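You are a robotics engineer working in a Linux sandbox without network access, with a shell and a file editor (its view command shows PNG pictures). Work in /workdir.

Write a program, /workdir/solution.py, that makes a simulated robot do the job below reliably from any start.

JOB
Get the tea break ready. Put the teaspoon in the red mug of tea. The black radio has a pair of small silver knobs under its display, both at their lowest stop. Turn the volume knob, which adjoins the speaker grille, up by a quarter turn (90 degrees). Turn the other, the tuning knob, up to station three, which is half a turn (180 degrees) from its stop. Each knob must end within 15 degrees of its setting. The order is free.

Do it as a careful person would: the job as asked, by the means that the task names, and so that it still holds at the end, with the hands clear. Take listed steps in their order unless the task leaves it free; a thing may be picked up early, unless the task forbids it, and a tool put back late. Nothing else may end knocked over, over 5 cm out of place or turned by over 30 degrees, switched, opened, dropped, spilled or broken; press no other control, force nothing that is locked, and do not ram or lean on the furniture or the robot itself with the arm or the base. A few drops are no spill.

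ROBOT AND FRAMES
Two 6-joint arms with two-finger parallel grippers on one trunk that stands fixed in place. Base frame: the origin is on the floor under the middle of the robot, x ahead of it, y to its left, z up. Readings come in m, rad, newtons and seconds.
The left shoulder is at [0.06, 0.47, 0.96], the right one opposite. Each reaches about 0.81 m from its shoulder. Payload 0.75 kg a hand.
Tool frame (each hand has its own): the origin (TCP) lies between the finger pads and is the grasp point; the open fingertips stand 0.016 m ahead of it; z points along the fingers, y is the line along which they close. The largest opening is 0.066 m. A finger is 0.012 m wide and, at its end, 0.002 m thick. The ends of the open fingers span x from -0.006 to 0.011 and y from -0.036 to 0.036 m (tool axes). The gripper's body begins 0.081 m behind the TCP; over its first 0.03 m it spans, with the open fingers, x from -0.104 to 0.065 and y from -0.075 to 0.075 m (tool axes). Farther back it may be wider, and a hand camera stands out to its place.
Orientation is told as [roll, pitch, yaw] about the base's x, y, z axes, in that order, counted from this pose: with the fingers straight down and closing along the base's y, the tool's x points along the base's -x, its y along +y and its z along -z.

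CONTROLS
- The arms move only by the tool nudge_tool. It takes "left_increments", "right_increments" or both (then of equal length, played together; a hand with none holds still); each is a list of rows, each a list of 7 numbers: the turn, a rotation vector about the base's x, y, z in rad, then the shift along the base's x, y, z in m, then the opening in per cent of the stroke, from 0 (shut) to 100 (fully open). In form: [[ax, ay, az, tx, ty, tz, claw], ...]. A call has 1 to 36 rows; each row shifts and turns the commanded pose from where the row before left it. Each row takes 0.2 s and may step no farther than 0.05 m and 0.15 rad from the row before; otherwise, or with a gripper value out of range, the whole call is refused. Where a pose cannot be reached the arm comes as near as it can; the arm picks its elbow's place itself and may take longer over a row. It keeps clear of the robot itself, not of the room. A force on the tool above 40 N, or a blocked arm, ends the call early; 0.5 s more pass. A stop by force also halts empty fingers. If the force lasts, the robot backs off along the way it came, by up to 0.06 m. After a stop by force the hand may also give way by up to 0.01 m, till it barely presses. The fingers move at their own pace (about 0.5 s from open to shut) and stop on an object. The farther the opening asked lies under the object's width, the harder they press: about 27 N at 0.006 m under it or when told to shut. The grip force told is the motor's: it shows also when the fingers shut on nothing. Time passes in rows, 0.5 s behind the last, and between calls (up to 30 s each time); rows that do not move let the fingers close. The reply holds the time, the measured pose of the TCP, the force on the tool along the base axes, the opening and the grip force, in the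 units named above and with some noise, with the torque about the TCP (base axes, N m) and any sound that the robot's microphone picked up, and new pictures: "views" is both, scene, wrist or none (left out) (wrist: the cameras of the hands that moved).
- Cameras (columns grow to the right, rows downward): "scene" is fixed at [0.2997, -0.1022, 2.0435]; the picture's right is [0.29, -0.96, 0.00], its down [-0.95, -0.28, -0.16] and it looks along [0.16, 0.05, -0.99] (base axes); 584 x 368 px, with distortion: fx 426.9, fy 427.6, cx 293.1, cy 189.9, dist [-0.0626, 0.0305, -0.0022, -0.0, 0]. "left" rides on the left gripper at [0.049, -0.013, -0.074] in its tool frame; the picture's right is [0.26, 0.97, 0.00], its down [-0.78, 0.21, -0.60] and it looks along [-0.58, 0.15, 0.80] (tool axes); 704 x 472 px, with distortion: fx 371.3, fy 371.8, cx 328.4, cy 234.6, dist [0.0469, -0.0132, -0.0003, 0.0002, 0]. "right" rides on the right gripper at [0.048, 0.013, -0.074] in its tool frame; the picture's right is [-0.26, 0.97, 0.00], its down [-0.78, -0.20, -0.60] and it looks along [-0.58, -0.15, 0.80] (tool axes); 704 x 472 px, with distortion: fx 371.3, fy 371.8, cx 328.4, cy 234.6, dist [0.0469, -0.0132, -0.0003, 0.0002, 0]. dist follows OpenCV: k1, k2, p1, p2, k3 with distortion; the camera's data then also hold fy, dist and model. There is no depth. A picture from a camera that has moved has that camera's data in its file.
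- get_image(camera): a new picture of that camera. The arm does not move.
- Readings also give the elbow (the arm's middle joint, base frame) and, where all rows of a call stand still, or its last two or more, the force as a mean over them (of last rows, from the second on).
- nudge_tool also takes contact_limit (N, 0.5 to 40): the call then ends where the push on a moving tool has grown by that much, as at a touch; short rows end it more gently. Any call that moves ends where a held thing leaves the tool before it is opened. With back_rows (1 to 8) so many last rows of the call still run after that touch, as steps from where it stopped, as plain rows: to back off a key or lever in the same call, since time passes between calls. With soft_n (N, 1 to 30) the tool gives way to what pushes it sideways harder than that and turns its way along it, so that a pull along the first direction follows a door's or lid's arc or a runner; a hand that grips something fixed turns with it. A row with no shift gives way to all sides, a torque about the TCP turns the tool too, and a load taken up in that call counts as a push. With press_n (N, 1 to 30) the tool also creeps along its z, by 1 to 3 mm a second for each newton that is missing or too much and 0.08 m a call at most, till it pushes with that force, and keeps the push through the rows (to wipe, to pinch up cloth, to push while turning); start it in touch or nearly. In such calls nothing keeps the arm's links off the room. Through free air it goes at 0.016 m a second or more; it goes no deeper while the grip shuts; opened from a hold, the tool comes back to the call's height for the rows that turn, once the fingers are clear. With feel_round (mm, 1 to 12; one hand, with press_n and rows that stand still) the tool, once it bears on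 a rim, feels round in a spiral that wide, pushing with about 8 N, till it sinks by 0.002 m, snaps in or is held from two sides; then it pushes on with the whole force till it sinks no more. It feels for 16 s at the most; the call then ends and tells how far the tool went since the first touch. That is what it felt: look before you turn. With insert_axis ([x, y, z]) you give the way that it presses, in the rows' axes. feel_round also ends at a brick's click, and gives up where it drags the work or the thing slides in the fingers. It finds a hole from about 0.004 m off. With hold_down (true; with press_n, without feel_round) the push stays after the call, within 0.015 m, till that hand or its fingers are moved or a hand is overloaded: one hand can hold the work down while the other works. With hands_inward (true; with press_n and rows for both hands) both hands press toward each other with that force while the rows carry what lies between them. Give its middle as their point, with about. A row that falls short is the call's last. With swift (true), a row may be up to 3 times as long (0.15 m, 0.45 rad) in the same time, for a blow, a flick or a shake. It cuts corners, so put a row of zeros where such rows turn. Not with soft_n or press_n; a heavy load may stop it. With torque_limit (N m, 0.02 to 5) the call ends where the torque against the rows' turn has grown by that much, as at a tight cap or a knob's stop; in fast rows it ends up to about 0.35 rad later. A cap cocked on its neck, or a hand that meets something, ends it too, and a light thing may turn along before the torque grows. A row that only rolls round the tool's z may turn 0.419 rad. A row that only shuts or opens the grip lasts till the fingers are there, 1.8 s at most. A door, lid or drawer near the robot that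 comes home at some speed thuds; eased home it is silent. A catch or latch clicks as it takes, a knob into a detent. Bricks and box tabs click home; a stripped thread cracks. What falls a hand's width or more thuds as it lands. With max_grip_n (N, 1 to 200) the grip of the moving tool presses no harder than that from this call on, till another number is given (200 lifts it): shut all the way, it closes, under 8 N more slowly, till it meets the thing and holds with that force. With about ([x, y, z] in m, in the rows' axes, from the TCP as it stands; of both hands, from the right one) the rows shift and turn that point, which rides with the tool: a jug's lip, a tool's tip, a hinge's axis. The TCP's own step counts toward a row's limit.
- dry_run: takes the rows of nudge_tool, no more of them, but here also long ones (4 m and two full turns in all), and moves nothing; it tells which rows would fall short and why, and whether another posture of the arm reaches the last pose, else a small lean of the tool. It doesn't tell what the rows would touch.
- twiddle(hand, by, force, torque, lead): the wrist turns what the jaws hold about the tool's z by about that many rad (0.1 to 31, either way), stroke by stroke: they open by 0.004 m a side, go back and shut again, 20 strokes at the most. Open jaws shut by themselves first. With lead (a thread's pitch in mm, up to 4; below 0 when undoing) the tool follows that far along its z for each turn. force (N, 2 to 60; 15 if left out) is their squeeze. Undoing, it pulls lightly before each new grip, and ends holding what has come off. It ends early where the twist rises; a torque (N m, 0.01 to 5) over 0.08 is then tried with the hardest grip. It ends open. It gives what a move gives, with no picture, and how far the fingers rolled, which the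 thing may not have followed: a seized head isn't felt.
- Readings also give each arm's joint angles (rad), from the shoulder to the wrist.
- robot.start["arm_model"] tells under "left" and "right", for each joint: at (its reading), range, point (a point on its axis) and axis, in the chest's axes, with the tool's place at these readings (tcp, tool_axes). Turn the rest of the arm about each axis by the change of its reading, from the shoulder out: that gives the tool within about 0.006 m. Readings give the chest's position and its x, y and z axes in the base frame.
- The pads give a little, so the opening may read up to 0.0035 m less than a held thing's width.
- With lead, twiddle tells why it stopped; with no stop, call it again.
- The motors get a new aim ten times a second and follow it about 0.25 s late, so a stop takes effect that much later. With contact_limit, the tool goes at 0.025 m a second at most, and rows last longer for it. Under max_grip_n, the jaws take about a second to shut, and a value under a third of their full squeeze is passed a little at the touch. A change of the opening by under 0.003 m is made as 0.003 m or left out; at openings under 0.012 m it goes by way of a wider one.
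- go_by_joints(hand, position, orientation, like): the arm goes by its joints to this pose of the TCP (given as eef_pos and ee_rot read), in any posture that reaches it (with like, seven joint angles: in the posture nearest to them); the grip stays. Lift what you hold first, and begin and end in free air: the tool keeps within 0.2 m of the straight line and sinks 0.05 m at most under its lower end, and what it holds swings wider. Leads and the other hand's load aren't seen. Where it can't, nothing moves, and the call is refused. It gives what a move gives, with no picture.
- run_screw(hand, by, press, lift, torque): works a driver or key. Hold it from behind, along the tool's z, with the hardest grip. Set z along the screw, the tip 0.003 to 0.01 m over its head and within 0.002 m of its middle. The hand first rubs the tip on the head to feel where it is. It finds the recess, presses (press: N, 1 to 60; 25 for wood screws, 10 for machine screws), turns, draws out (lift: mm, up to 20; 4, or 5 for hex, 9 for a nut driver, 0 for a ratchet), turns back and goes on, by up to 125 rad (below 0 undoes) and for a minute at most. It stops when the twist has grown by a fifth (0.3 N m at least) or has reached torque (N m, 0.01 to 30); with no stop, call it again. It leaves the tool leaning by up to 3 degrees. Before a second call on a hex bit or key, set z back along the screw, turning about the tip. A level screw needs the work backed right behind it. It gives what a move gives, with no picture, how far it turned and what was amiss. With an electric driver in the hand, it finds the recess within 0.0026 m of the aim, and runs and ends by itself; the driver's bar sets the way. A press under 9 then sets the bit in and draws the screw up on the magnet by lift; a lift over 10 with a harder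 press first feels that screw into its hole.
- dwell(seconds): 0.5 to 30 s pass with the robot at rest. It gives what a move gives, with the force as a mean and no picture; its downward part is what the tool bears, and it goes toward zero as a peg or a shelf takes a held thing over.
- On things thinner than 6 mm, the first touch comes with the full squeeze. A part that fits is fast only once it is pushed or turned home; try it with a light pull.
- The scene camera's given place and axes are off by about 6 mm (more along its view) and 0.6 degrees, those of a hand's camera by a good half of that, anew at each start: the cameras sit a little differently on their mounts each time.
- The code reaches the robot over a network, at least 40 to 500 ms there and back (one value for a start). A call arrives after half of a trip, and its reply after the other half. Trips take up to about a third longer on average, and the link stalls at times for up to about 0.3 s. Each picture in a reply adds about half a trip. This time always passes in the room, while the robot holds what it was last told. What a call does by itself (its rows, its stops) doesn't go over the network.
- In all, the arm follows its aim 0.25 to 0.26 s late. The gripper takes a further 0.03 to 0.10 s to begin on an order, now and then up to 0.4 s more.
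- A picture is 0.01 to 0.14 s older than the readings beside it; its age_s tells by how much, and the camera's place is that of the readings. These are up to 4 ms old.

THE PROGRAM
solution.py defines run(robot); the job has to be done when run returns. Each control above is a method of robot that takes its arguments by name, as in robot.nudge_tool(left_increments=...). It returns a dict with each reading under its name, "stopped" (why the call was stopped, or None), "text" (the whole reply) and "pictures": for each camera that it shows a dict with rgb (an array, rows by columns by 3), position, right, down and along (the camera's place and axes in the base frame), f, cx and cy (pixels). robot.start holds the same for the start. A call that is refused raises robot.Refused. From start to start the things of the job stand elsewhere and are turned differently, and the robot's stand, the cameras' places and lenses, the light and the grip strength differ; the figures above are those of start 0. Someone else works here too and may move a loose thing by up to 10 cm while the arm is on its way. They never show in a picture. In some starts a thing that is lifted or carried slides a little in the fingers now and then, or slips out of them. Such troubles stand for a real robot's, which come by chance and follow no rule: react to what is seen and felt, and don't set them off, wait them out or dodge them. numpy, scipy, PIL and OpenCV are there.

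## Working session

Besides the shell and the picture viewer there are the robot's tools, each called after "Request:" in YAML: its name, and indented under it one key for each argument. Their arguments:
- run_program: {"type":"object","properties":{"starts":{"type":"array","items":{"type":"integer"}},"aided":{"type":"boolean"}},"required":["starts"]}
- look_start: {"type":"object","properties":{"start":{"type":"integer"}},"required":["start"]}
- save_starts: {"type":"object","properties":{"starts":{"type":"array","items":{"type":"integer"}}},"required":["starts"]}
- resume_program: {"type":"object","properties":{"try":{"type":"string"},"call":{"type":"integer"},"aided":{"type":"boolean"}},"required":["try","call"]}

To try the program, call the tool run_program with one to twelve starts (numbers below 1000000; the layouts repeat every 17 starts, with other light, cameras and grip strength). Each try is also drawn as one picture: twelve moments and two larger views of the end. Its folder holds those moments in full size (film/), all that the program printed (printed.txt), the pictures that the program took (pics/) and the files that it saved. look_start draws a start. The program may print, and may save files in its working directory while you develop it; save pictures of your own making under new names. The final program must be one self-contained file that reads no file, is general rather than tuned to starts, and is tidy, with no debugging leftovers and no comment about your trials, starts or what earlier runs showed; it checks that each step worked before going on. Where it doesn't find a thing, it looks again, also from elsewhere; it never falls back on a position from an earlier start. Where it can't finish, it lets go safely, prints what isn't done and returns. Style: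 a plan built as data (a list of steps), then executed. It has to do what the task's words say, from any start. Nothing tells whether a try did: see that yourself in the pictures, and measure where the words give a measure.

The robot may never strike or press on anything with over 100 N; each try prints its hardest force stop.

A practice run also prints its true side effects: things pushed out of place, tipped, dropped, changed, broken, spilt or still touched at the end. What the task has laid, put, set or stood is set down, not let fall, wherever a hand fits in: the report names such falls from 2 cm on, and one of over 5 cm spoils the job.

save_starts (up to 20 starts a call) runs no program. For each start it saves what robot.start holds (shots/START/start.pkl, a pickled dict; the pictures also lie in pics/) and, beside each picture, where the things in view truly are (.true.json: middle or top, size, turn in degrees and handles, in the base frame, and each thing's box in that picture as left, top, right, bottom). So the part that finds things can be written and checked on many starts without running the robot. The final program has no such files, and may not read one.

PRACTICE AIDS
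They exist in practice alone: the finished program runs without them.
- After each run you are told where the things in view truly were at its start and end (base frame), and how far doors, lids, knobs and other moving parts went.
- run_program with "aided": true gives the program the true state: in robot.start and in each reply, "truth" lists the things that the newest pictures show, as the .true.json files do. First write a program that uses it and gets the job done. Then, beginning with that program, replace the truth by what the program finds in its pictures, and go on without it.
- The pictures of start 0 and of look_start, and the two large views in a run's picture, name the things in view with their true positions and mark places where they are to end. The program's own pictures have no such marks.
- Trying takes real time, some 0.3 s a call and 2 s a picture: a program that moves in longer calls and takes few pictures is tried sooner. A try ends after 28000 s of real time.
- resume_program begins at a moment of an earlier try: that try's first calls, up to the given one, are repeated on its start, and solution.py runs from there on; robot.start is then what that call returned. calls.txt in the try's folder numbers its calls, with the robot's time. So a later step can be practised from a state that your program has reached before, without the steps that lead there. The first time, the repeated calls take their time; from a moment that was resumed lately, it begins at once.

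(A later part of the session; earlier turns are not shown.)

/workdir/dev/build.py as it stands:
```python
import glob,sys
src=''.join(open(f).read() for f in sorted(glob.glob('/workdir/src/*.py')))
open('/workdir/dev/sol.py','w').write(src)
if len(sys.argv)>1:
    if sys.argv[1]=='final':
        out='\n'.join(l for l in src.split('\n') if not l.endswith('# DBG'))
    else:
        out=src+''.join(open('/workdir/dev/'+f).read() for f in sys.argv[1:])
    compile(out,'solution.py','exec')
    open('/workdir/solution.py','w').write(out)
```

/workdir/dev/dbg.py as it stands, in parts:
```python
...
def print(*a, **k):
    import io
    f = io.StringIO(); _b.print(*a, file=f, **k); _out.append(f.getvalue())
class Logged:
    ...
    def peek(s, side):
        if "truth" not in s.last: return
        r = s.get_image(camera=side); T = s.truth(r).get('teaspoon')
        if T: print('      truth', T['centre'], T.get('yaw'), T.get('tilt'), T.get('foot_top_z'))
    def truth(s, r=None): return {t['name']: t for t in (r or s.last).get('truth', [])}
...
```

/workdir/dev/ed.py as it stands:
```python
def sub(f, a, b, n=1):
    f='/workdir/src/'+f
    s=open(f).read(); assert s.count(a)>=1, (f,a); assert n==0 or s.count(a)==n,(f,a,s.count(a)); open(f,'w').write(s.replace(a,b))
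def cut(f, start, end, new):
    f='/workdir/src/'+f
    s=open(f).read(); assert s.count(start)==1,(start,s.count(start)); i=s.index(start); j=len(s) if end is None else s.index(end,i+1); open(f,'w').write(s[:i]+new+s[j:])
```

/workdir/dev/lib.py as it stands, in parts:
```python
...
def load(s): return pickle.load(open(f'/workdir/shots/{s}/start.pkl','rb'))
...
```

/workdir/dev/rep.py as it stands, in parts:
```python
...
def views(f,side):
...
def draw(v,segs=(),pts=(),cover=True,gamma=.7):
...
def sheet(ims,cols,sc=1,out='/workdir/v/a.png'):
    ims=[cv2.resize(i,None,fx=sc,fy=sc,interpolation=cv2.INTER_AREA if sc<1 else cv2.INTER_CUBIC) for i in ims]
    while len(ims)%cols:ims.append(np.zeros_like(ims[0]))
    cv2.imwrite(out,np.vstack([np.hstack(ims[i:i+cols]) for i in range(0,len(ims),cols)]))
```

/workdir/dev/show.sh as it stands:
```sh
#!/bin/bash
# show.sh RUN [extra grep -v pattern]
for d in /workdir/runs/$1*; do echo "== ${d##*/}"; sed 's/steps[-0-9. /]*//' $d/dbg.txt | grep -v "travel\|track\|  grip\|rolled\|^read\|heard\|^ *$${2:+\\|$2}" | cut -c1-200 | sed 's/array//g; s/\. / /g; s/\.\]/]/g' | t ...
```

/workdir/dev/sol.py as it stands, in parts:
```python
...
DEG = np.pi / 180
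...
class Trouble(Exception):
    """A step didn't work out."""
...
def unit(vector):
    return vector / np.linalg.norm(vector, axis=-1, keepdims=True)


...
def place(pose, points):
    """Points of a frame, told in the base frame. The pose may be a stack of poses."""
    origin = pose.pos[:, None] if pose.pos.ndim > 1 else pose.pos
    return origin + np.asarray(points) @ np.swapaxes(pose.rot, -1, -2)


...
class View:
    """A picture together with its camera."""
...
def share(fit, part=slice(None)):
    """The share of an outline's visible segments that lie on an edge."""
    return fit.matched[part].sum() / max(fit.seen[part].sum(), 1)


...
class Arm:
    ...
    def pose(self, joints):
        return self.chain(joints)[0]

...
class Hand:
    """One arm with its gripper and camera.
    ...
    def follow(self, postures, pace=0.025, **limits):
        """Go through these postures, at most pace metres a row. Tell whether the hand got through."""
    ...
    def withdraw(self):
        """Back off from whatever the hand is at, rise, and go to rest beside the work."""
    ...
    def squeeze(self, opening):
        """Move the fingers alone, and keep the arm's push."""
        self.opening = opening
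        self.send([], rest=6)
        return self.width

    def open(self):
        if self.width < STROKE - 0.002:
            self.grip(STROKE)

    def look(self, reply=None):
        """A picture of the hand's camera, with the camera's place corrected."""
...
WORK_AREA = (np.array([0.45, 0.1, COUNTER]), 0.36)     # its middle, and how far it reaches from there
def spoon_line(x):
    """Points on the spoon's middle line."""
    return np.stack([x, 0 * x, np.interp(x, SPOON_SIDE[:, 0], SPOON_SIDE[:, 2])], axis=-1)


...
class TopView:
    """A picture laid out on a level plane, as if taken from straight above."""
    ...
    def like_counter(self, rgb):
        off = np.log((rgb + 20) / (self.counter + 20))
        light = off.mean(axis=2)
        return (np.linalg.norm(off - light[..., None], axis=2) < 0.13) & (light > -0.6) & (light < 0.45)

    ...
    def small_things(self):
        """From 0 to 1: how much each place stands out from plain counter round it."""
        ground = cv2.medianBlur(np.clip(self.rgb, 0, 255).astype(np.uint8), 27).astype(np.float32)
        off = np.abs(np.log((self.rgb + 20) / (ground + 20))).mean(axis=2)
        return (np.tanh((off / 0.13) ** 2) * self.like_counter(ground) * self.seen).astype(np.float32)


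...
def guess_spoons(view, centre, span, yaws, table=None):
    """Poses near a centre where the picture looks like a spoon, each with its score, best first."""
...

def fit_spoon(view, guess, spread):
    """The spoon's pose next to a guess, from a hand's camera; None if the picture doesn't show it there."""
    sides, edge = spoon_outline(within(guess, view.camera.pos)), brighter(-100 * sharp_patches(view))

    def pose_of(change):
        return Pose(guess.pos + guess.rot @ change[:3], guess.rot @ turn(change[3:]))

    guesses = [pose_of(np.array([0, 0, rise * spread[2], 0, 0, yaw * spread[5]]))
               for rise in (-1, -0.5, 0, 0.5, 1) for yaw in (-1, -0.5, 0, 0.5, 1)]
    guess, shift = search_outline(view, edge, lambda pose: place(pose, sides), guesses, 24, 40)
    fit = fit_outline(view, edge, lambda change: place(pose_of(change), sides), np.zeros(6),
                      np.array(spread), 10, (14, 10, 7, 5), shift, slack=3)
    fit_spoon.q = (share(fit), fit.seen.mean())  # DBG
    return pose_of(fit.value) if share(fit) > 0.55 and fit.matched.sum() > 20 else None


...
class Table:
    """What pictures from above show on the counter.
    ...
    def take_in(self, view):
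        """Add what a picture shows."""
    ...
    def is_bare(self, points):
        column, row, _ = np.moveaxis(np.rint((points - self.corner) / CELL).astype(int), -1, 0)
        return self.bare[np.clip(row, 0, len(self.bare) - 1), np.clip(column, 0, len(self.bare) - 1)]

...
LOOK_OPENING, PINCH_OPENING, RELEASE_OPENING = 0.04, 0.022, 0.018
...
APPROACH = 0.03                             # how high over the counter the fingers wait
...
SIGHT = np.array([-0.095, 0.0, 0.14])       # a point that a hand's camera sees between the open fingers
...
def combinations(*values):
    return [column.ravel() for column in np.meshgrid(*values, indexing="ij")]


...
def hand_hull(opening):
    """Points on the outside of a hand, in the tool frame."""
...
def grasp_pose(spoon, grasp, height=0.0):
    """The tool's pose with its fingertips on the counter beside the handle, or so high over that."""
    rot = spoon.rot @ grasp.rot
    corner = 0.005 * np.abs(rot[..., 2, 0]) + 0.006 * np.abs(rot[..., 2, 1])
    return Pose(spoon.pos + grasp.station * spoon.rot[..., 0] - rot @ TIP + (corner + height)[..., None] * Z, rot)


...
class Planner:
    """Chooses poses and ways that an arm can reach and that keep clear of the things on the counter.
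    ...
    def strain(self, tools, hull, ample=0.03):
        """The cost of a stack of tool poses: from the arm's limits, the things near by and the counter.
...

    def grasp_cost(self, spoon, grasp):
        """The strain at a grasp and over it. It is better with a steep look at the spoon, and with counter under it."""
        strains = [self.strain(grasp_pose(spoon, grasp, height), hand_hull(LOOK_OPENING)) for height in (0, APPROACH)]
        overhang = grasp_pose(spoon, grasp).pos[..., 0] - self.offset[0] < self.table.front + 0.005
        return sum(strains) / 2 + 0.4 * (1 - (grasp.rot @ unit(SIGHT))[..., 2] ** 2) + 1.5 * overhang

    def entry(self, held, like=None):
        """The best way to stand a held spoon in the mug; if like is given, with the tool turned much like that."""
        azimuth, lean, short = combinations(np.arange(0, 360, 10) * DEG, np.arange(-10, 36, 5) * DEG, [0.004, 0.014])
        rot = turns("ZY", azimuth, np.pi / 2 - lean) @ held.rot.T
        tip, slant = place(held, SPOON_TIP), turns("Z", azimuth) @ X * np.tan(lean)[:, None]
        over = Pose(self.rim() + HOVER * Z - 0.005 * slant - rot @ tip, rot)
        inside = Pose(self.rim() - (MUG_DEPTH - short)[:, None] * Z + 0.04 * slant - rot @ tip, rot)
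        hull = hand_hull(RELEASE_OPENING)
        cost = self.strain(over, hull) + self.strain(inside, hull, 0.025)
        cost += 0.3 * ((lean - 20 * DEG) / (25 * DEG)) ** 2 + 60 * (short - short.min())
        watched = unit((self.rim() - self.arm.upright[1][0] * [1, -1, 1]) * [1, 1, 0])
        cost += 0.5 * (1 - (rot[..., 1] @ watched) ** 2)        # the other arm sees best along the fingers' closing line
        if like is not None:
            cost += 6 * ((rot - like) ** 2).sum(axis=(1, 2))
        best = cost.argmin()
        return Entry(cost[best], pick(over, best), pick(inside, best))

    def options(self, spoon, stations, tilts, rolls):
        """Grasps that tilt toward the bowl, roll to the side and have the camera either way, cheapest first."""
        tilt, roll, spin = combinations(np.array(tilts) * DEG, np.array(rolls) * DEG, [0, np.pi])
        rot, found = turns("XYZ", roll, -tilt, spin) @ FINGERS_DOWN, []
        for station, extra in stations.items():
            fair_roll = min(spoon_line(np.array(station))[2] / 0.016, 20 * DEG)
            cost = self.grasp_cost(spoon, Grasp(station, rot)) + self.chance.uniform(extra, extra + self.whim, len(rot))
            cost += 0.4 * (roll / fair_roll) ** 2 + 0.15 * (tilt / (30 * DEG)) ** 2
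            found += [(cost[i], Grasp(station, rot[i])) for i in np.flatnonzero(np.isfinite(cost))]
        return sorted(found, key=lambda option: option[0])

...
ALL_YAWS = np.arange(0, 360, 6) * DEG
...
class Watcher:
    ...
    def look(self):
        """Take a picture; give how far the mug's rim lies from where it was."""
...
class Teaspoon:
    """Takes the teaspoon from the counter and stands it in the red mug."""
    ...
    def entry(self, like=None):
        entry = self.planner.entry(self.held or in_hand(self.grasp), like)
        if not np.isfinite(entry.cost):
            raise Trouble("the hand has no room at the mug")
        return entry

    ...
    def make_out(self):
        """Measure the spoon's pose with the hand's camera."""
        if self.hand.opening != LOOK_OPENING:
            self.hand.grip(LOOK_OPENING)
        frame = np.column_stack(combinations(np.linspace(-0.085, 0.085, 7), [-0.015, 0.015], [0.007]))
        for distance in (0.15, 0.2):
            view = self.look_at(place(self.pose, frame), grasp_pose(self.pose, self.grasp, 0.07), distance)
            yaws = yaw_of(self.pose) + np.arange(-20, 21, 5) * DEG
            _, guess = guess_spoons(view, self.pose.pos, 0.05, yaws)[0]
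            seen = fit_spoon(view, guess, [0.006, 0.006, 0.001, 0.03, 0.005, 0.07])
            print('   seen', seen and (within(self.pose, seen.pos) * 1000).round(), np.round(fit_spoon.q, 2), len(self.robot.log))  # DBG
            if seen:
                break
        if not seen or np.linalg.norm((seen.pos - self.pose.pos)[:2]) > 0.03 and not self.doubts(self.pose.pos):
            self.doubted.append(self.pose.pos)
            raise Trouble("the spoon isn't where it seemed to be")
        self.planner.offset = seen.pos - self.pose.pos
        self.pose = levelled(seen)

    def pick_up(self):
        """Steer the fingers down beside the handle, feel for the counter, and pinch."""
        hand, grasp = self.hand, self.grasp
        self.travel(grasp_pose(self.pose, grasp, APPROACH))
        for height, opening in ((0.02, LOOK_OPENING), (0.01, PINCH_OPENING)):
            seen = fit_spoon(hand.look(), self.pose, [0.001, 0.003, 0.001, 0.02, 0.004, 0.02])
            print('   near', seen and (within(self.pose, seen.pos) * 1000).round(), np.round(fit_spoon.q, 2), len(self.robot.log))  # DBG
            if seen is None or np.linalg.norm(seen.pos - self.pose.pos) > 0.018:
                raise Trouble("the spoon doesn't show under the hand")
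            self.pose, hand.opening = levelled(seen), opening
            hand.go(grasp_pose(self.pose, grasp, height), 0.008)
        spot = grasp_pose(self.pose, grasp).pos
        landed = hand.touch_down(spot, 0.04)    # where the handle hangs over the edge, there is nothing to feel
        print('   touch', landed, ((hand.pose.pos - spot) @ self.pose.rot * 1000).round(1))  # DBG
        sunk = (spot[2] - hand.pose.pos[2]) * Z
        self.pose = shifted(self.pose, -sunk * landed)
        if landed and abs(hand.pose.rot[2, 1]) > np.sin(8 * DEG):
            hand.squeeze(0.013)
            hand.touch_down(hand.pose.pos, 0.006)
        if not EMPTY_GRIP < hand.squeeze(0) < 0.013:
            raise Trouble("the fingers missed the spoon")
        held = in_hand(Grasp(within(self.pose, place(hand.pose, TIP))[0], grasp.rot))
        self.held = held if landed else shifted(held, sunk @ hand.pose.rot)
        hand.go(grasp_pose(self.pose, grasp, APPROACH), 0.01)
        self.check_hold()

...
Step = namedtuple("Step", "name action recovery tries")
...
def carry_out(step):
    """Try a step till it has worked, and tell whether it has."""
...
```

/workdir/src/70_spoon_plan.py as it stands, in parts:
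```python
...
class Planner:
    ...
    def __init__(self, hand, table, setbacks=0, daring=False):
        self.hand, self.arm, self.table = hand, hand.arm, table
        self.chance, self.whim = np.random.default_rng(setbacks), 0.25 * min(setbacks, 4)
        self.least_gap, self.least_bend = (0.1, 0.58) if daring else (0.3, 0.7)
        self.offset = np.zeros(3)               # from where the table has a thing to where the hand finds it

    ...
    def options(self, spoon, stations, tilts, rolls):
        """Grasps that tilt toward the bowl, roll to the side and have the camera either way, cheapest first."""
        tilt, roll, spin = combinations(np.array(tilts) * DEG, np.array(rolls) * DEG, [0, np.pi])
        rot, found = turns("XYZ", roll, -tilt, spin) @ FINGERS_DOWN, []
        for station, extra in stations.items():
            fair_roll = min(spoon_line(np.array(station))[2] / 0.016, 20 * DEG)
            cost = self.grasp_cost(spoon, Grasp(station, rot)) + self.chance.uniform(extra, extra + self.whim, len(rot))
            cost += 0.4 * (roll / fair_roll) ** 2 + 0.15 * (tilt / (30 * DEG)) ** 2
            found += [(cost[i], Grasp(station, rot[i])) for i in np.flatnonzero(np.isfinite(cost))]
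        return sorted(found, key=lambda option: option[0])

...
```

```bash
cd /workdir; dev/show.sh 025_start10 | cut -c1-900;  dev/show.sh 025_start16 | cut -c1-500; grep -h "^read\|  grip" runs/025_start8/dbg.txt | cut -c1-150
```

```text
== 025_start10
survey 0.73 (([0.494, 0.154, 0.91 ]), -168) [0.456 0.028 1.005] 13 0 front 0.268|plan left [1.42, 1.86, inf, inf] direct -0.028 [15 -5 180] | watch [-10 -13 -9] [1 1] 97| mug [-10 0 6] [1 1] 102| seen [8 -1 0] [0.95 1 ] 105| near [-2 -2 -3] [0.95 0.55] 107| near [-2 1 -2] [0.87 0.53] 109| touch True [-1 -0.1 7 ]| hold 0.0067 119| [call 119] stopped in row 11 (left hand): the held thing left the tool; the commanded pose is now the measured one []
  ! the left arm was stopped on its way
survey 0.61 (([0.572, 0.196, 0.91 ]), 162) [0.456 0.028 1.005] 13 0 front 0.268|plan left [inf, 1.86, inf, inf] relay -0.008 [-8 16 -0] | seen [9 3 -3] [0.81 1 ] 129| near [2 1 -3] [0.61 0.9 ] 131| near [2 0 -3] [0.63 0.89] 133| touch True [0.4 0.8 9.4]
  ! the fingers missed the spoon
survey 0.57 (([0.574, 0.2 , 0.91 ]), 162) [0.456 0.028 1.005] 13 0 front 0.268|plan left [inf, 2.31, inf, inf] relay -0.008 [-8 16 -0] | seen [8 2 -3] [0.66 1 ] 148| near None [0.54 0.89] 150
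  ! the spoon doesn't show under the hand
survey 0.57 (([0.574, 0.2 , 0.91 ]), 162) [0.456 0.028 1.005] 13 0 front 0.268|plan left [inf, 2.18, inf, inf] relay -0.008 [-8 16 -0] | seen [7 1 -3] [0.68 1 ] 158| near [0 4 0] [0.56 0.87] 160| near None [0.47 0.89] 162
  ! the spoon doesn't show under the hand
survey 0.57 (([0.574, 0.2 , 0.91 ]), 162) [0.456 0.028 1.005] 13 0 front 0.268|plan left [inf, 2.4, inf, inf] relay 0.012 [-8 16 180] | seen [12 4 1] [0.67 1 ] 170| near None [0.52 0.82] 172
  ! the spoon doesn't show under the hand
survey 0.58 (([0.574, 0.2 , 0.91 ]), 162) [0.456 0.028 1.005] 13 0 front 0.268|plan left [inf, 2.16, inf, inf] relay -0.008 [-8 24 180] | seen [11 5 0] [0.66 1 ] 180| near [-1 -3 1] [0.69 0.63] 182| near [-0 -0 1] [0.65 0.68] 184| touch True [-0.7 -0.1 -1.5]| hold 0.0022 193| hold 0.0022 194| 
survey 0.80 (([0.35, 0.16, 0.91]), 108) [0.456 0.028 1.005] 13 0 front 0.268|plan left [1.56, 2.52, 2.73, 5.12] direct -0.028 [-15 -10 180] | watch [-9 -13 -10] [1 1] 217| mug [-10 1 7] [0.99 1 ] 222| seen [1 13 2] [0.82 1 ] 225| near [1 -2 4] [0.7 0.5] 227| near [1 1 2] [0.72 0.5 ] 229| touch True [-0.4 0.6 -3.7]| hold 0.0067 242| hold 0.0067 243| watch [0 -0 -0] [1 1] 246| hanging 0.75 -6 3 0 tip [-6 1 37]| in [1 -0 -1] [-0.8 1.3 2.7] 0.86| watch [-0 0 0] [1 1] 255| in mug 0.71|The tea break is ready.|
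== 025_start16
survey 0.74 (([0.296, 0.02 , 0.91 ]), -102) [0.444 -0.036 1.005] 13 0 front 0.256|plan left [0.46, 2.85, 1.99] direct -0.028 [-0 -20 180] | watch [-2 -12 13] [1 1] 91| mug [-5 -14 4] [0.88 1 ] 96| seen [17 6 -0] [0.82 1 ] 99| near None [0 0.5] 101
  ! the spoon doesn't show under the hand
survey 0.79 (([0.332, -0.03 , 0.91 ]), -96) [0.444 -0.036 1.005] 19 0 front 0.256|plan left [0.69, 1.79, 2.36] direct -0.028 [10 -30 180] | watch [-6 -12 10] [0.96 1 ] 110| mug [-4 -14 4] [0.98 0.85] 115| seen [15 3 1] [0.77 1 ] 118| near [1 -0 -1] [0.88 0.57] 120| near [-0 -0 -1] [0.91 0.55] 122| touch True [1 0.7 2.2]| hold 0.0016 135| hold 0.0016 136| watch [-0 -0 0] [1 1] 139| hanging 0.76 6 3 6 tip [-1 2 40]| in [0 1 1] [2.3 -1.3 5.2] 0.81| watch [1 0 -0] [0.97 1 ] 148| in mug 0.89|The tea 
read {'volume': 2, 'tuning': 1} [] 5
   grip 27.9 by 29 off [-1.6 -0.3 -0.1] 21 rolled 27.3 [-2.9  0.3 -0.6]
   grip 28.3 by 32 off [-0.4 -0.6  0.4] 29 rolled 27.3 [-0.4  1.  -0.5]
   grip 28.3 by 38 off [-0.4 -0.7  0.2] 35   [call 35] ['heard: click']
   grip 26.9 by -8 off [-0.8  0.2 -0.1] 41 rolled 27.1 [-0.9 -0.3 -0.1]
read {'volume': 89, 'tuning': 2} [] 49
   grip 29.0 by 36 off [-1.3 -1.2 -0.1] 62 rolled 27.1 [-0.4  0.5 -0.5]
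   grip 28.3 by 36 off [ 0.6 -1.6 -0.2] 68 rolled 26.9 [ 0.8  0.3 -0.6]
   grip 28.3 by 33 off [ 0.6 -1.6 -0.1] 74   [call 74] ['heard: click']
   grip 28.6 by 36 off [-0.2 -0.5  0.2] 83 rolled 27.5 [-1.   1.1 -0.4]
   grip 28.3 by 38 off [ 0.4 -1.4  0.7] 91 rolled 27.3 [ 0.6  0.6 -0.1]
read {'volume': 88, 'tuning': 179} [] 99
```

```bash
cd /workdir/dev; python3 - <<'E'
from rep import *
V=[v for v in views('../runs/025_start10/log.pkl','left') if v.i in (128,130,132,149,161,171,179,183)]
sheet([draw(v,cover=False) for v in V],3,.75)
print([v.i for v in V])
E
```

```text
[128, 130, 132, 149, 161, 171, 179, 183]
```

View /workdir/v/a.png

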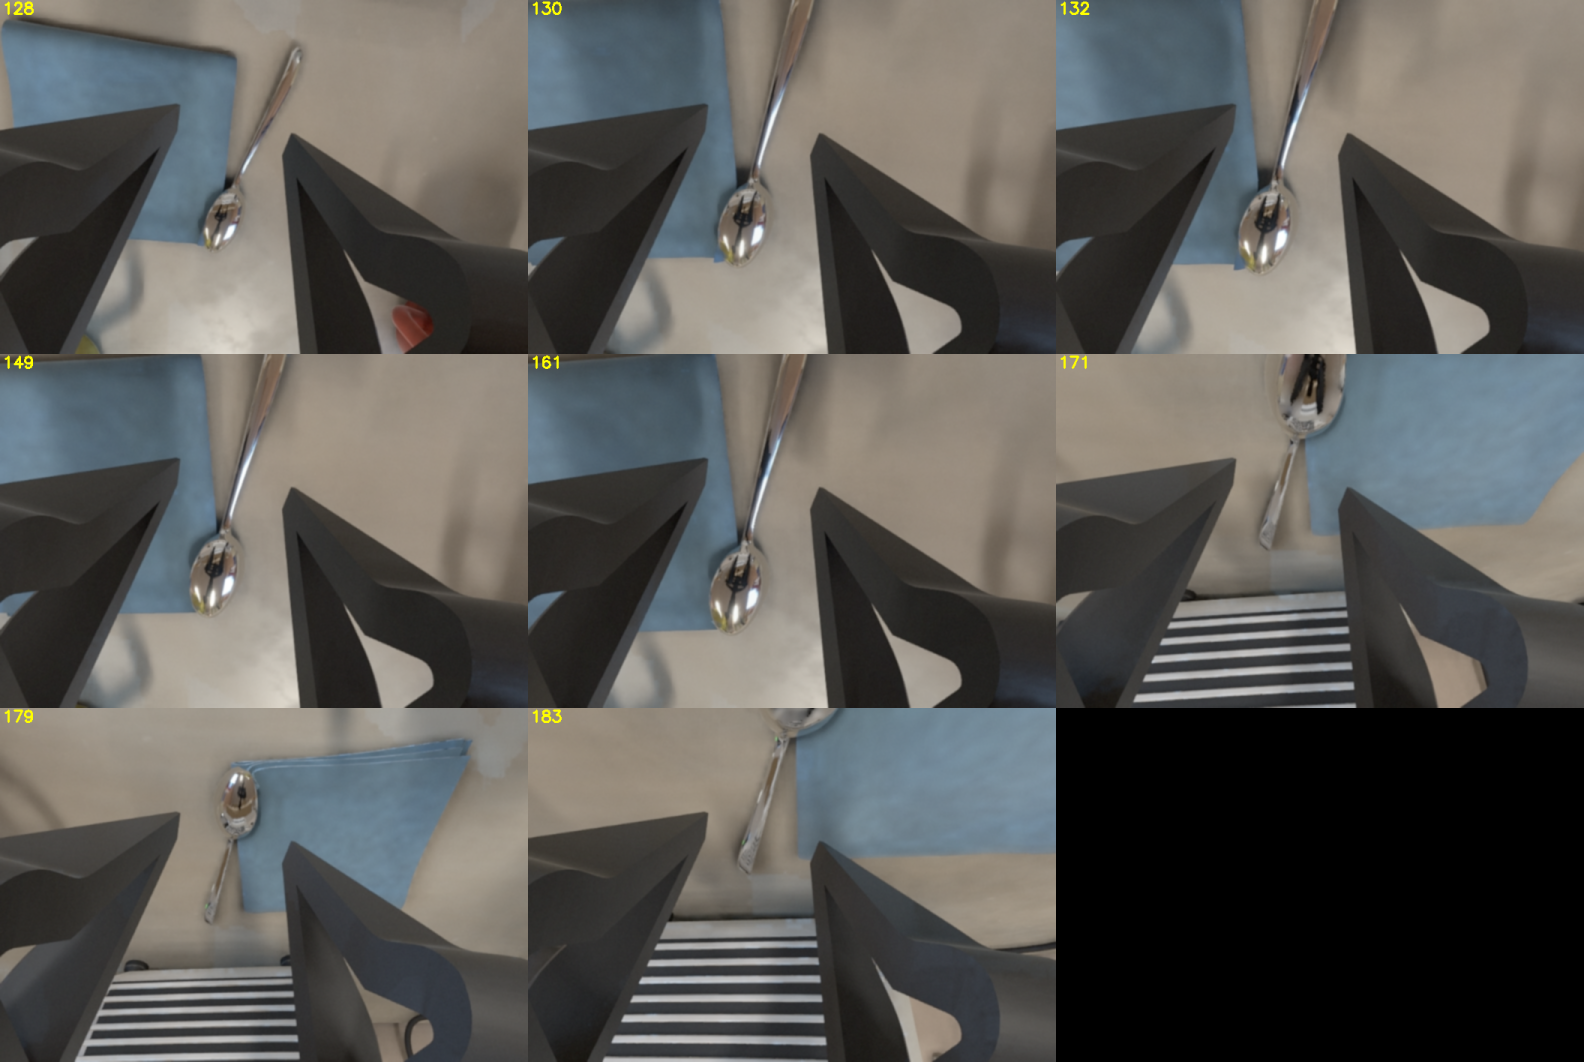

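```bash
cd /workdir/dev; sed -n 118,128p ../runs/025_start10/calls.txt | cut -c1-100; cat > x14.py <<'E'
def run(robot):
    r = robot.get_image(camera='scene')
    _b.print([t for t in r['truth'] if t['name'] in ('teaspoon',)])
E
python3 build.py dbg.py x14.py
```

```text
118 184.6 s nudge_tool
119 188.1 s nudge_tool
120 189.9 s nudge_tool
121 191.9 s nudge_tool
122 194.0 s go_by_joints
123 195.5 s go_by_joints
124 195.6 s get_image
125 201.9 s nudge_tool
126 202.0 s get_image
127 209.0 s nudge_tool
128 209.1 s get_image
```

Request:
resume_program:
  try: "025_start10"
  call: 124
  aided: true

```text
start 10: the program ran to its end; ended at 196 s after 1 calls; force stops 0; side effects: none; picture: runs/026_start10/film.png
truly, at the start (base frame, m): teaspoon middle [0.487, 0.152, 0.917], turned -170.0 degrees; red mug middle [0.453, 0.043, 0.958], turned 66.0 degrees; site radio volume knob middle [0.721, -0.202, 0.966], turned to 0.0 degrees (shut 0.0, open 270.0); site radio tuning knob middle [0.721, -0.249, 0.966], turned to 0.0 degrees (shut 0.0, open 270.0); lid middle [0.46, -0.15, 0.998], turned -90.0 degrees; blue mug middle [0.388, 0.586, 0.958], turned -130.0 degrees; yellow mug middle [0.406, 0.302, 0.958], turned -70.0 degrees; biscuit tin middle [0.46, -0.15, 0.952], turned -90.0 degrees; milk mug middle [0.54, 0.581, 0.965], turned -90.0 degrees; kettle switch middle [0.584, 0.512, 0.948], turned to 0.0 degrees (shut 0.0, open 14.0); bread slice middle [0.36, -0.39, 0.917]; kettle lid middle [0.681, 0.564, 1.125], turned to -0.0 degrees (shut 0.0, open 82.0); blue dish cloth middle [0.56, 0.27, 0.913], its own corners [[0.5, 0.331, 0.911], [0.499, 0.326, 0.913], [0.502, 0.325, 0.914], [0.506, 0.33, 0.916]], 26% lying open; kettle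 middle [0.68, 0.536, 1.024], turned -90.0 degrees
truly, at the end (base frame, m): teaspoon middle [0.565, 0.193, 0.915], turned 165.0 degrees; red mug middle [0.453, 0.043, 0.958], turned 66.0 degrees; site radio volume knob middle [0.721, -0.204, 0.966], turned to 89.9 degrees (shut 0.0, open 270.0); site radio tuning knob middle [0.721, -0.251, 0.966], turned to 179.7 degrees (shut 0.0, open 270.0); blue mug middle [0.388, 0.586, 0.958], turned -130.0 degrees; bread slice middle [0.36, -0.39, 0.917]; yellow mug middle [0.406, 0.302, 0.958], turned -70.0 degrees; toaster browning dial middle [0.531, -0.53, 0.948], turned to 100.0 degrees (shut 0.0, open 250.0); milk mug middle [0.54, 0.581, 0.965], turned -90.0 degrees; toaster cancel button middle [0.535, -0.47, 0.948], slid to -0.0 (shut 0.0, open 0.002); kettle switch middle [0.584, 0.512, 0.948], turned to 0.0 degrees (shut 0.0, open 14.0); toaster lever middle [0.641, -0.5, 1.036], slid to -0.0 (shut 0.0, open 0.076); kettle lid middle [0.681, 0.564, 1.125], turned to -0.0 degrees (shut 0.0, open 82.0); microwave door middle [0.258, -0.934, 0.992], turned to 0.0 degrees (shut 0.0, open 100.0)
truly, parts that move: site radio volume knob turns from 0 (shut) to 270 (open) degrees: 0 at the start, 0 to 96 on the way, 89.9 at the end; site radio tuning knob turns from 0 (shut) to 270 (open) degrees: 0 at the start, 0 to 179.7 on the way, 179.7 at the end; kettle switch turns from 0 (shut) to 14 (open) degrees: 0 at the start, 0 to 0 on the way, 0 at the end; kettle lid turns from 0 (shut) to 82 (open) degrees: -0 at the start, -0 to -0 on the way, -0 at the end; toaster lever slides from 0 (shut) to 76 (open) mm: -0 at the start, -0 to -0 on the way, -0 at the end; toaster browning dial turns from 0 (shut) to 250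 (open) degrees: 100 at the start, 100 to 100 on the way, 100 at the end; fan heater heat dial turns from 0 (shut) to 120 (open) degrees: 0 at the start, 0 to 0 on the way, 0 at the end; toaster cancel button slides from 0 (shut) to 2 (open) mm: -0 at the start, -0 to -0 on the way, -0 at the end
[{'name': 'teaspoon', 'centre': [0.565, 0.193, 0.915], 'size': [0.14, 0.029, 0.014], 'yaw': 165.0, 'tilt': 155, 'foot_top_z': [0.895, 0.935], 'handles': [[0.583, 0.188, 0.913]]}]
```

```bash
cd /workdir/dev; cat e_false.py; cat lib.py | head -40; grep -h "near None\|seen None" ../runs/0[12]*/dbg.txt | sed 's/ [0-9]*$//' | sort | uniq -c
```

```text
from rep import *
from sol import *
import glob,sys
ims=[];seen=set()
for f in sorted(glob.glob('../runs/02*/log.pkl')):
    L=pickle.load(open(f,'rb'))
    for i,(n,kw,r) in enumerate(L):
        if i and 'scene' in r.get('pictures',{}) and (f not in seen or '114' in f and i in (172,276)):
            seen.add(f)
            v=View(r['pictures']['scene']);tb=Table(v)
            g=guess_spoons(v,*WORK_AREA,ALL_YAWS,tb)
            keep=[]
            for sc,p in g:
                if all(np.linalg.norm(p.pos-q.pos)>.06 for _,q in keep):keep.append((sc,p))
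            top=TopView(v,*WORK_AREA);im=np.ascontiguousarray(top.rgb[...,::-1]).astype(np.uint8)
            for sc,p in keep[:3]:
                a,b=((place(p,np.array([[-.07,.02,0],[.07,.02,0]]))-top.grid[0,0])/CELL)[:,:2].astype(int)
                cv2.arrowedLine(im,tuple(map(int,a)),tuple(map(int,b)),(0,255,0),1);cv2.putText(im,'%.2f'%sc,tuple(map(int,a)),0,.5,(0,255,255),1)
            cv2.putText(im,f.split('/')[2][9:]+' %d'%i,(62,14),0,.5,(255,255,255),1)
            ims.append(im[:,60:310])
sheet(ims,7,.9)
import numpy as np, cv2, pickle, json
from scipy.spatial.transform import Rotation as Rot
R0=np.diag([-1.,1.,-1.])
def rpy2R(r): return Rot.from_euler('xyz',r).as_matrix()@R0
def R2rpy(R): return Rot.from_matrix(R@R0.T).as_euler('xyz')
def rv(v): return Rot.from_rotvec(v).as_matrix()
class Arm:
    def __init__(s,start,hand):
        m=start['arm_model'][hand]; s.off=np.array(start['chest position'])
        s.idx=[i for i,a in enumerate(m['axis']) if np.linalg.norm(a)>.5]
        s.at=np.array(m['at'])[s.idx]; s.rng=np.array(m['range'])[s.idx]
        s.pt=np.array(m['point'])[s.idx]+s.off; ax=np.array(m['axis'])[s.idx]; s.ax=ax/np.linalg.norm(ax,axis=1)[:,None]
        s.tcp=np.array(m['tcp'])+s.off; s.R=Rot.from_matrix(np.array(m['tool_axes']).T).as_matrix()
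    def fk(s,q,full=False):
        R=np.eye(3);t=np.zeros(3);P=[];A=[]
        for i in range(6):
            P.append(R@s.pt[i]+t);A.append(R@s.ax[i])
            Ri=rv(s.ax[i]*(q[i]-s.at[i])); t=t+R@(s.pt[i]-Ri@s.pt[i]); R=R@Ri
        p=R@s.tcp+t
        if full: return p,R@s.R,np.array(P),np.array(A)
        return p,R@s.R
    def ik(s,p,R,q0,n=60):
        q=np.array(q0,float)
        for _ in range(n):
            pp,RR,P,A=s.fk(q,True)
            e=np.r_[p-pp,0.2*Rot.from_matrix(R@RR.T).as_rotvec()]
            if np.linalg.norm(e)<1e-5: break
            J=np.vstack([np.cross(A,pp-P).T,0.2*A.T])
            dq=J.T@np.linalg.solve(J@J.T+1e-5*np.eye(6),e)
            dq*=min(1,0.3/np.abs(dq).max())
            q=np.clip(q+dq,s.rng[:,0],s.rng[:,1])
        return q,np.linalg.norm(e)
def K(p): return np.array([[p['f'],0,p['cx']],[0,p.get('fy',p['f']),p['cy']],[0,0,1.]])
def camR(p): return np.array([p['right'],p['down'],p['along']]).T
def proj(p,X):
    X=np.atleast_2d(X); c=(X-np.array(p['position']))@camR(p)
    return cv2.projectPoints(c.reshape(-1,1,3),np.zeros(3),np.zeros(3),K(p),np.array(p['dist'],float))[0].reshape(-1,2)
def rays(p,uv):
    n=cv2.undistortPoints(np.array(uv,float).reshape(-1,1,2),K(p),np.array(p['dist'],float)).reshape(-1,2)
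    return np.c_[n,np.ones(len(n))]@camR(p).T
      1    near None [0.   0.36]
      1    near None [0.   0.57]
      1    near None [0.   0.81]
      1    near None [0.  0.5]
      1    near None [0.12 0.86]
      1    near None [0.42 0.92]
      1    near None [0.47 0.89]
      1    near None [0.52 0.82]
      1    near None [0.54 0.89]
      1    near None [0.54 0.92]
      1    near None [0.55 0.95]
      1    seen None [0.11 1.  ]
      1    seen None [0.15 0.92]
      1    seen None [0.25 1.  ]
      1    seen None [0.29 1.  ]
      1    seen None [0.39 1.  ]
      1    seen None [0.46 0.69]
      1    seen None [0.48 0.75]
```

```bash
cd /workdir/dev; cat > e_ground.py <<'E'
from sol import *
import sol,pickle,json,glob
def st(self):
    ground = cv2.medianBlur(np.clip(self.rgb, 0, 255).astype(np.uint8), 27).astype(np.float32)
    off = np.abs(np.log((self.rgb + 20) / (ground + 20))).mean(axis=2)
    return (np.tanh((off / 0.13) ** 2) * np.where(self.like_counter(ground),1,W) * self.seen).astype(np.float32)
TopView.small_things=st
for n in range(0,57,3):
    S=pickle.load(open(f'../shots/{n}/start.pkl','rb'));T=json.load(open(glob.glob(f'../shots/{n}/pics/*scene.true.json')[0]))
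    T=T if isinstance(T,list) else T.get('things',T)
    sp=[t for t in T if t['name']=='teaspoon']
    v=View(S['pictures']['scene']);tb=Table(v);tb.take_in(v);out=[]
    for W in (0,.55):
        g=guess_spoons(v,*WORK_AREA,ALL_YAWS[::2],tb)
        f=[(s,p) for s,p in g if not sp or np.linalg.norm(p.pos[:2]-sp[0]['centre'][:2])>.07]
        out.append('%.2f/%.2f %s'%(g[0][0],f[0][0],f[0][1].pos[:2].round(2)))
    print(n,out)
E
python3 e_ground.py
```

```text
0 ['0.78/0.28 [ 0.38 -0.1 ]', '0.78/0.31 [ 0.38 -0.17]']
3 ['0.89/0.33 [0.47 0.24]', '0.89/0.36 [0.62 0.31]']
6 ['0.82/0.57 [ 0.32 -0.22]', '0.82/0.55 [ 0.32 -0.22]']
9 ['0.77/0.38 [ 0.38 -0.14]', '0.77/0.46 [ 0.39 -0.16]']
12 ['0.62/0.35 [0.65 0.4 ]', '0.62/0.34 [ 0.36 -0.09]']
15 ['0.95/0.35 [0.53 0.19]', '0.95/0.37 [0.53 0.2 ]']
18 ['0.70/0.37 [0.41 0.26]', '0.70/0.39 [0.41 0.26]']
21 ['0.66/0.31 [0.52 0.27]', '0.66/0.31 [0.52 0.27]']
24 ['0.71/0.53 [ 0.39 -0.02]', '0.71/0.49 [ 0.39 -0.02]']
27 ['0.81/0.34 [0.44 0.31]', '0.81/0.39 [0.61 0.27]']
30 ['0.69/0.45 [0.62 0.42]', '0.69/0.36 [0.62 0.42]']
33 ['0.65/0.34 [ 0.3  -0.19]', '0.65/0.32 [ 0.32 -0.21]']
36 ['0.84/0.35 [0.57 0.19]', '0.84/0.35 [0.57 0.19]']
39 ['0.70/0.51 [ 0.39 -0.25]', '0.70/0.47 [ 0.39 -0.25]']
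42 ['0.72/0.39 [ 0.31 -0.08]', '0.68/0.36 [0.45 0.3 ]']
45 ['0.77/0.52 [0.64 0.39]', '0.77/0.40 [0.63 0.41]']
48 ['0.71/0.48 [ 0.33 -0.21]', '0.71/0.47 [ 0.33 -0.21]']
51 ['0.75/0.27 [0.52 0.24]', '0.75/0.29 [0.61 0.22]']
54 ['0.78/0.45 [0.34 0.28]', '0.78/0.42 [0.27 0.3 ]']
```

```bash
cd /workdir/dev; python3 - <<'E'
from ed import *
sub('60_table_eye.py','''        """From 0 to 1: how much each place stands out from plain counter round it."""''','''        """From 0 to 1: how much each place stands out from a plain ground round it, above all from the counter."""''')
sub('60_table_eye.py','''(np.tanh((off / 0.13) ** 2) * self.like_counter(ground) * self.seen)''','''(np.tanh((off / 0.13) ** 2) * np.where(self.like_counter(ground), 1, 0.6) * self.seen)''')
sub('60_table_eye.py','''def fit_spoon(view, guess, spread):
    """The spoon's pose next to a guess, from a hand's camera; None if the picture doesn't show it there."""''','''def fit_spoon(view, guess, spread, least):
    """The spoon's pose next to a guess, from a hand's camera; None unless this share of its outline shows there."""''')
sub('60_table_eye.py','if share(fit) > 0.55 and fit.matched.sum() > 20 else None','if share(fit) > least and fit.matched.sum() > 18 else None')
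sub('80_spoon.py','[0.006, 0.006, 0.001, 0.03, 0.005, 0.07])','[0.006, 0.006, 0.001, 0.03, 0.005, 0.07], 0.5)')
sub('80_spoon.py','[0.001, 0.003, 0.001, 0.02, 0.004, 0.02])','[0.001, 0.003, 0.001, 0.02, 0.004, 0.02], 0.38)')
cut('70_spoon_plan.py','''    def grasp_cost(''','''    def entry(''','''    def grasp_cost(self, spoon, grasp):
        """The strain at a grasp and over it. It is better with a steep look at the spoon."""
        strains = [self.strain(grasp_pose(spoon, grasp, height), hand_hull(LOOK_OPENING)) for height in (0, APPROACH)]
        return sum(strains) / 2 + 0.4 * (1 - (grasp.rot @ unit(SIGHT))[..., 2] ** 2)

    def footing(self, spoon, station):
        """The share of bare counter where the fingertips come down, on the worse side of the handle."""
        along, beside = combinations(station + np.linspace(-0.008, 0.008, 5), [0.011, 0.014, 0.017])
        sides = [place(spoon, np.column_stack([along, side * beside, 0 * along])) for side in (1, -1)]
        return min(self.table.is_bare(points - self.offset).mean() for points in sides)

''')
sub('70_spoon_plan.py','''            cost += 0.4 * (roll / fair_roll) ** 2 + 0.15 * (tilt / (30 * DEG)) ** 2
''','''            cost += 0.4 * (roll / fair_roll) ** 2 + 0.15 * (tilt / (30 * DEG)) ** 2 + 2 * (1 - self.footing(spoon, station))
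''')
E
python3 build.py; cat > e_foot.py <<'E'
from sol import *
import pickle,glob
def go(v,name):
    tb=Table(v);tb.take_in(v);s,p=guess_spoons(v,*WORK_AREA,ALL_YAWS[::2],tb)[0]
    class P: table=tb;offset=np.zeros(3)
    print(name,'%.2f'%s,[round(float(Planner.footing(P,p,st)),1) for st in (-.042,-.028,-.008,.012)],end=' | ')
for n in range(0,57,2):
    S=pickle.load(open(f'../shots/{n}/start.pkl','rb'));go(View(S['pictures']['scene']),n)
go(View(pickle.load(open('../runs/025_start10/log.pkl','rb'))[124][2]['pictures']['scene']),'cloth')
E
python3 e_foot.py
```

```text
0 0.78 [1.0, 1.0, 1.0, 1.0] | 2 0.81 [1.0, 1.0, 1.0, 1.0] | 4 0.80 [1.0, 1.0, 1.0, 1.0] | 6 0.82 [1.0, 1.0, 1.0, 1.0] | 8 0.65 [1.0, 1.0, 1.0, 1.0] | 10 0.72 [1.0, 1.0, 1.0, 1.0] | 12 0.62 [1.0, 1.0, 1.0, 1.0] | 14 0.72 [1.0, 1.0, 1.0, 1.0] | 16 0.67 [1.0, 1.0, 1.0, 1.0] | 18 0.70 [1.0, 1.0, 1.0, 1.0] | 20 0.90 [1.0, 1.0, 1.0, 1.0] | 22 0.67 [1.0, 1.0, 1.0, 1.0] | 24 0.71 [1.0, 1.0, 1.0, 1.0] | 26 0.88 [1.0, 1.0, 1.0, 1.0] | 28 0.81 [1.0, 1.0, 1.0, 1.0] | 30 0.69 [1.0, 1.0, 1.0, 1.0] | 32 0.84 [1.0, 1.0, 1.0, 1.0] | 34 0.79 [1.0, 1.0, 1.0, 1.0] | 36 0.84 [1.0, 1.0, 1.0, 1.0] | 38 0.74 [1.0, 1.0, 1.0, 1.0] | 40 0.90 [1.0, 1.0, 1.0, 1.0] | 42 0.68 [1.0, 1.0, 1.0, 1.0] | 44 0.77 [1.0, 1.0, 1.0, 1.0] | 46 0.71 [1.0, 1.0, 1.0, 1.0] | 48 0.71 [1.0, 1.0, 1.0, 1.0] | 50 0.62 [1.0, 1.0, 1.0, 1.0] | 52 0.80 [1.0, 1.0, 1.0, 1.0] | 54 0.78 [1.0, 1.0, 0.3, 0.8] | 56 0.71 [1.0, 1.0, 1.0, 1.0] | cloth 0.58 [1.0, 1.0, 1.0, 0.4] | 
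```

```bash
cd /workdir/dev; python3 - <<'E'
from ed import *
sub('70_spoon_plan.py','[0.011, 0.014, 0.017])','[0.013, 0.018, 0.023])')
sub('70_spoon_plan.py','''            fair_roll = min(spoon_line(np.array(station))[2] / 0.016, 20 * DEG)
''','''            fair_roll = min(spoon_line(np.array(station))[2] / 0.016, self.fair_roll)
''')
sub('70_spoon_plan.py','''        self.least_gap, self.least_bend =''','''        self.fair_roll = (11 if setbacks else 20) * DEG     # a spoon that has fallen may lie face down, its handle low
        self.least_gap, self.least_bend =''')
E
cat > x15.py <<'E'
# recovery test: let go of the spoon part of the way through the first two carries
_state = {'left': 2}
_travel = Teaspoon.travel
def _t(self, goal):
    if self.held is None or not _state['left']: return _travel(self, goal)
    _state['left'] -= 1
    h = self.hand; rng = np.random.default_rng(int(1e5 * abs(self.pose.pos[0])))
    def part(postures, pace=0.025, **k):
        P = np.vstack([np.linspace(a, b, 10)[1:] for a, b in zip([h.joints, *postures], postures)])
        n = int(rng.uniform(0.15, 0.85) * len(P))
        h.follow([p for i, p in enumerate(P[:n + 1]) if i % 9 == 8 or i == n])
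    h.go_through = part
    try: _travel(self, goal)
    finally: del h.go_through
    self.robot.peek(h.side)
    h.squeeze(0.016); h.squeeze(0)
    T = self.robot.truth(self.robot.get_image(camera='scene')).get('teaspoon')
    print('   landed', T and (T['centre'], T.get('yaw'), T.get('tilt')))
    raise Trouble('test drop')
Teaspoon.travel = _t
@logged
def run(robot):
    H=[Hand(robot,s) for s in ('left','right')]
    for h in H:h.look(robot.start)
    S=Teaspoon(robot,H)
    _b.print('ok',carry_out(Step('spoon',S.put_in_mug,S.recover,12)), S.setbacks)
    for h in H:h.withdraw()
E
python3 build.py dbg.py x15.py
```

```text
(no output)
```

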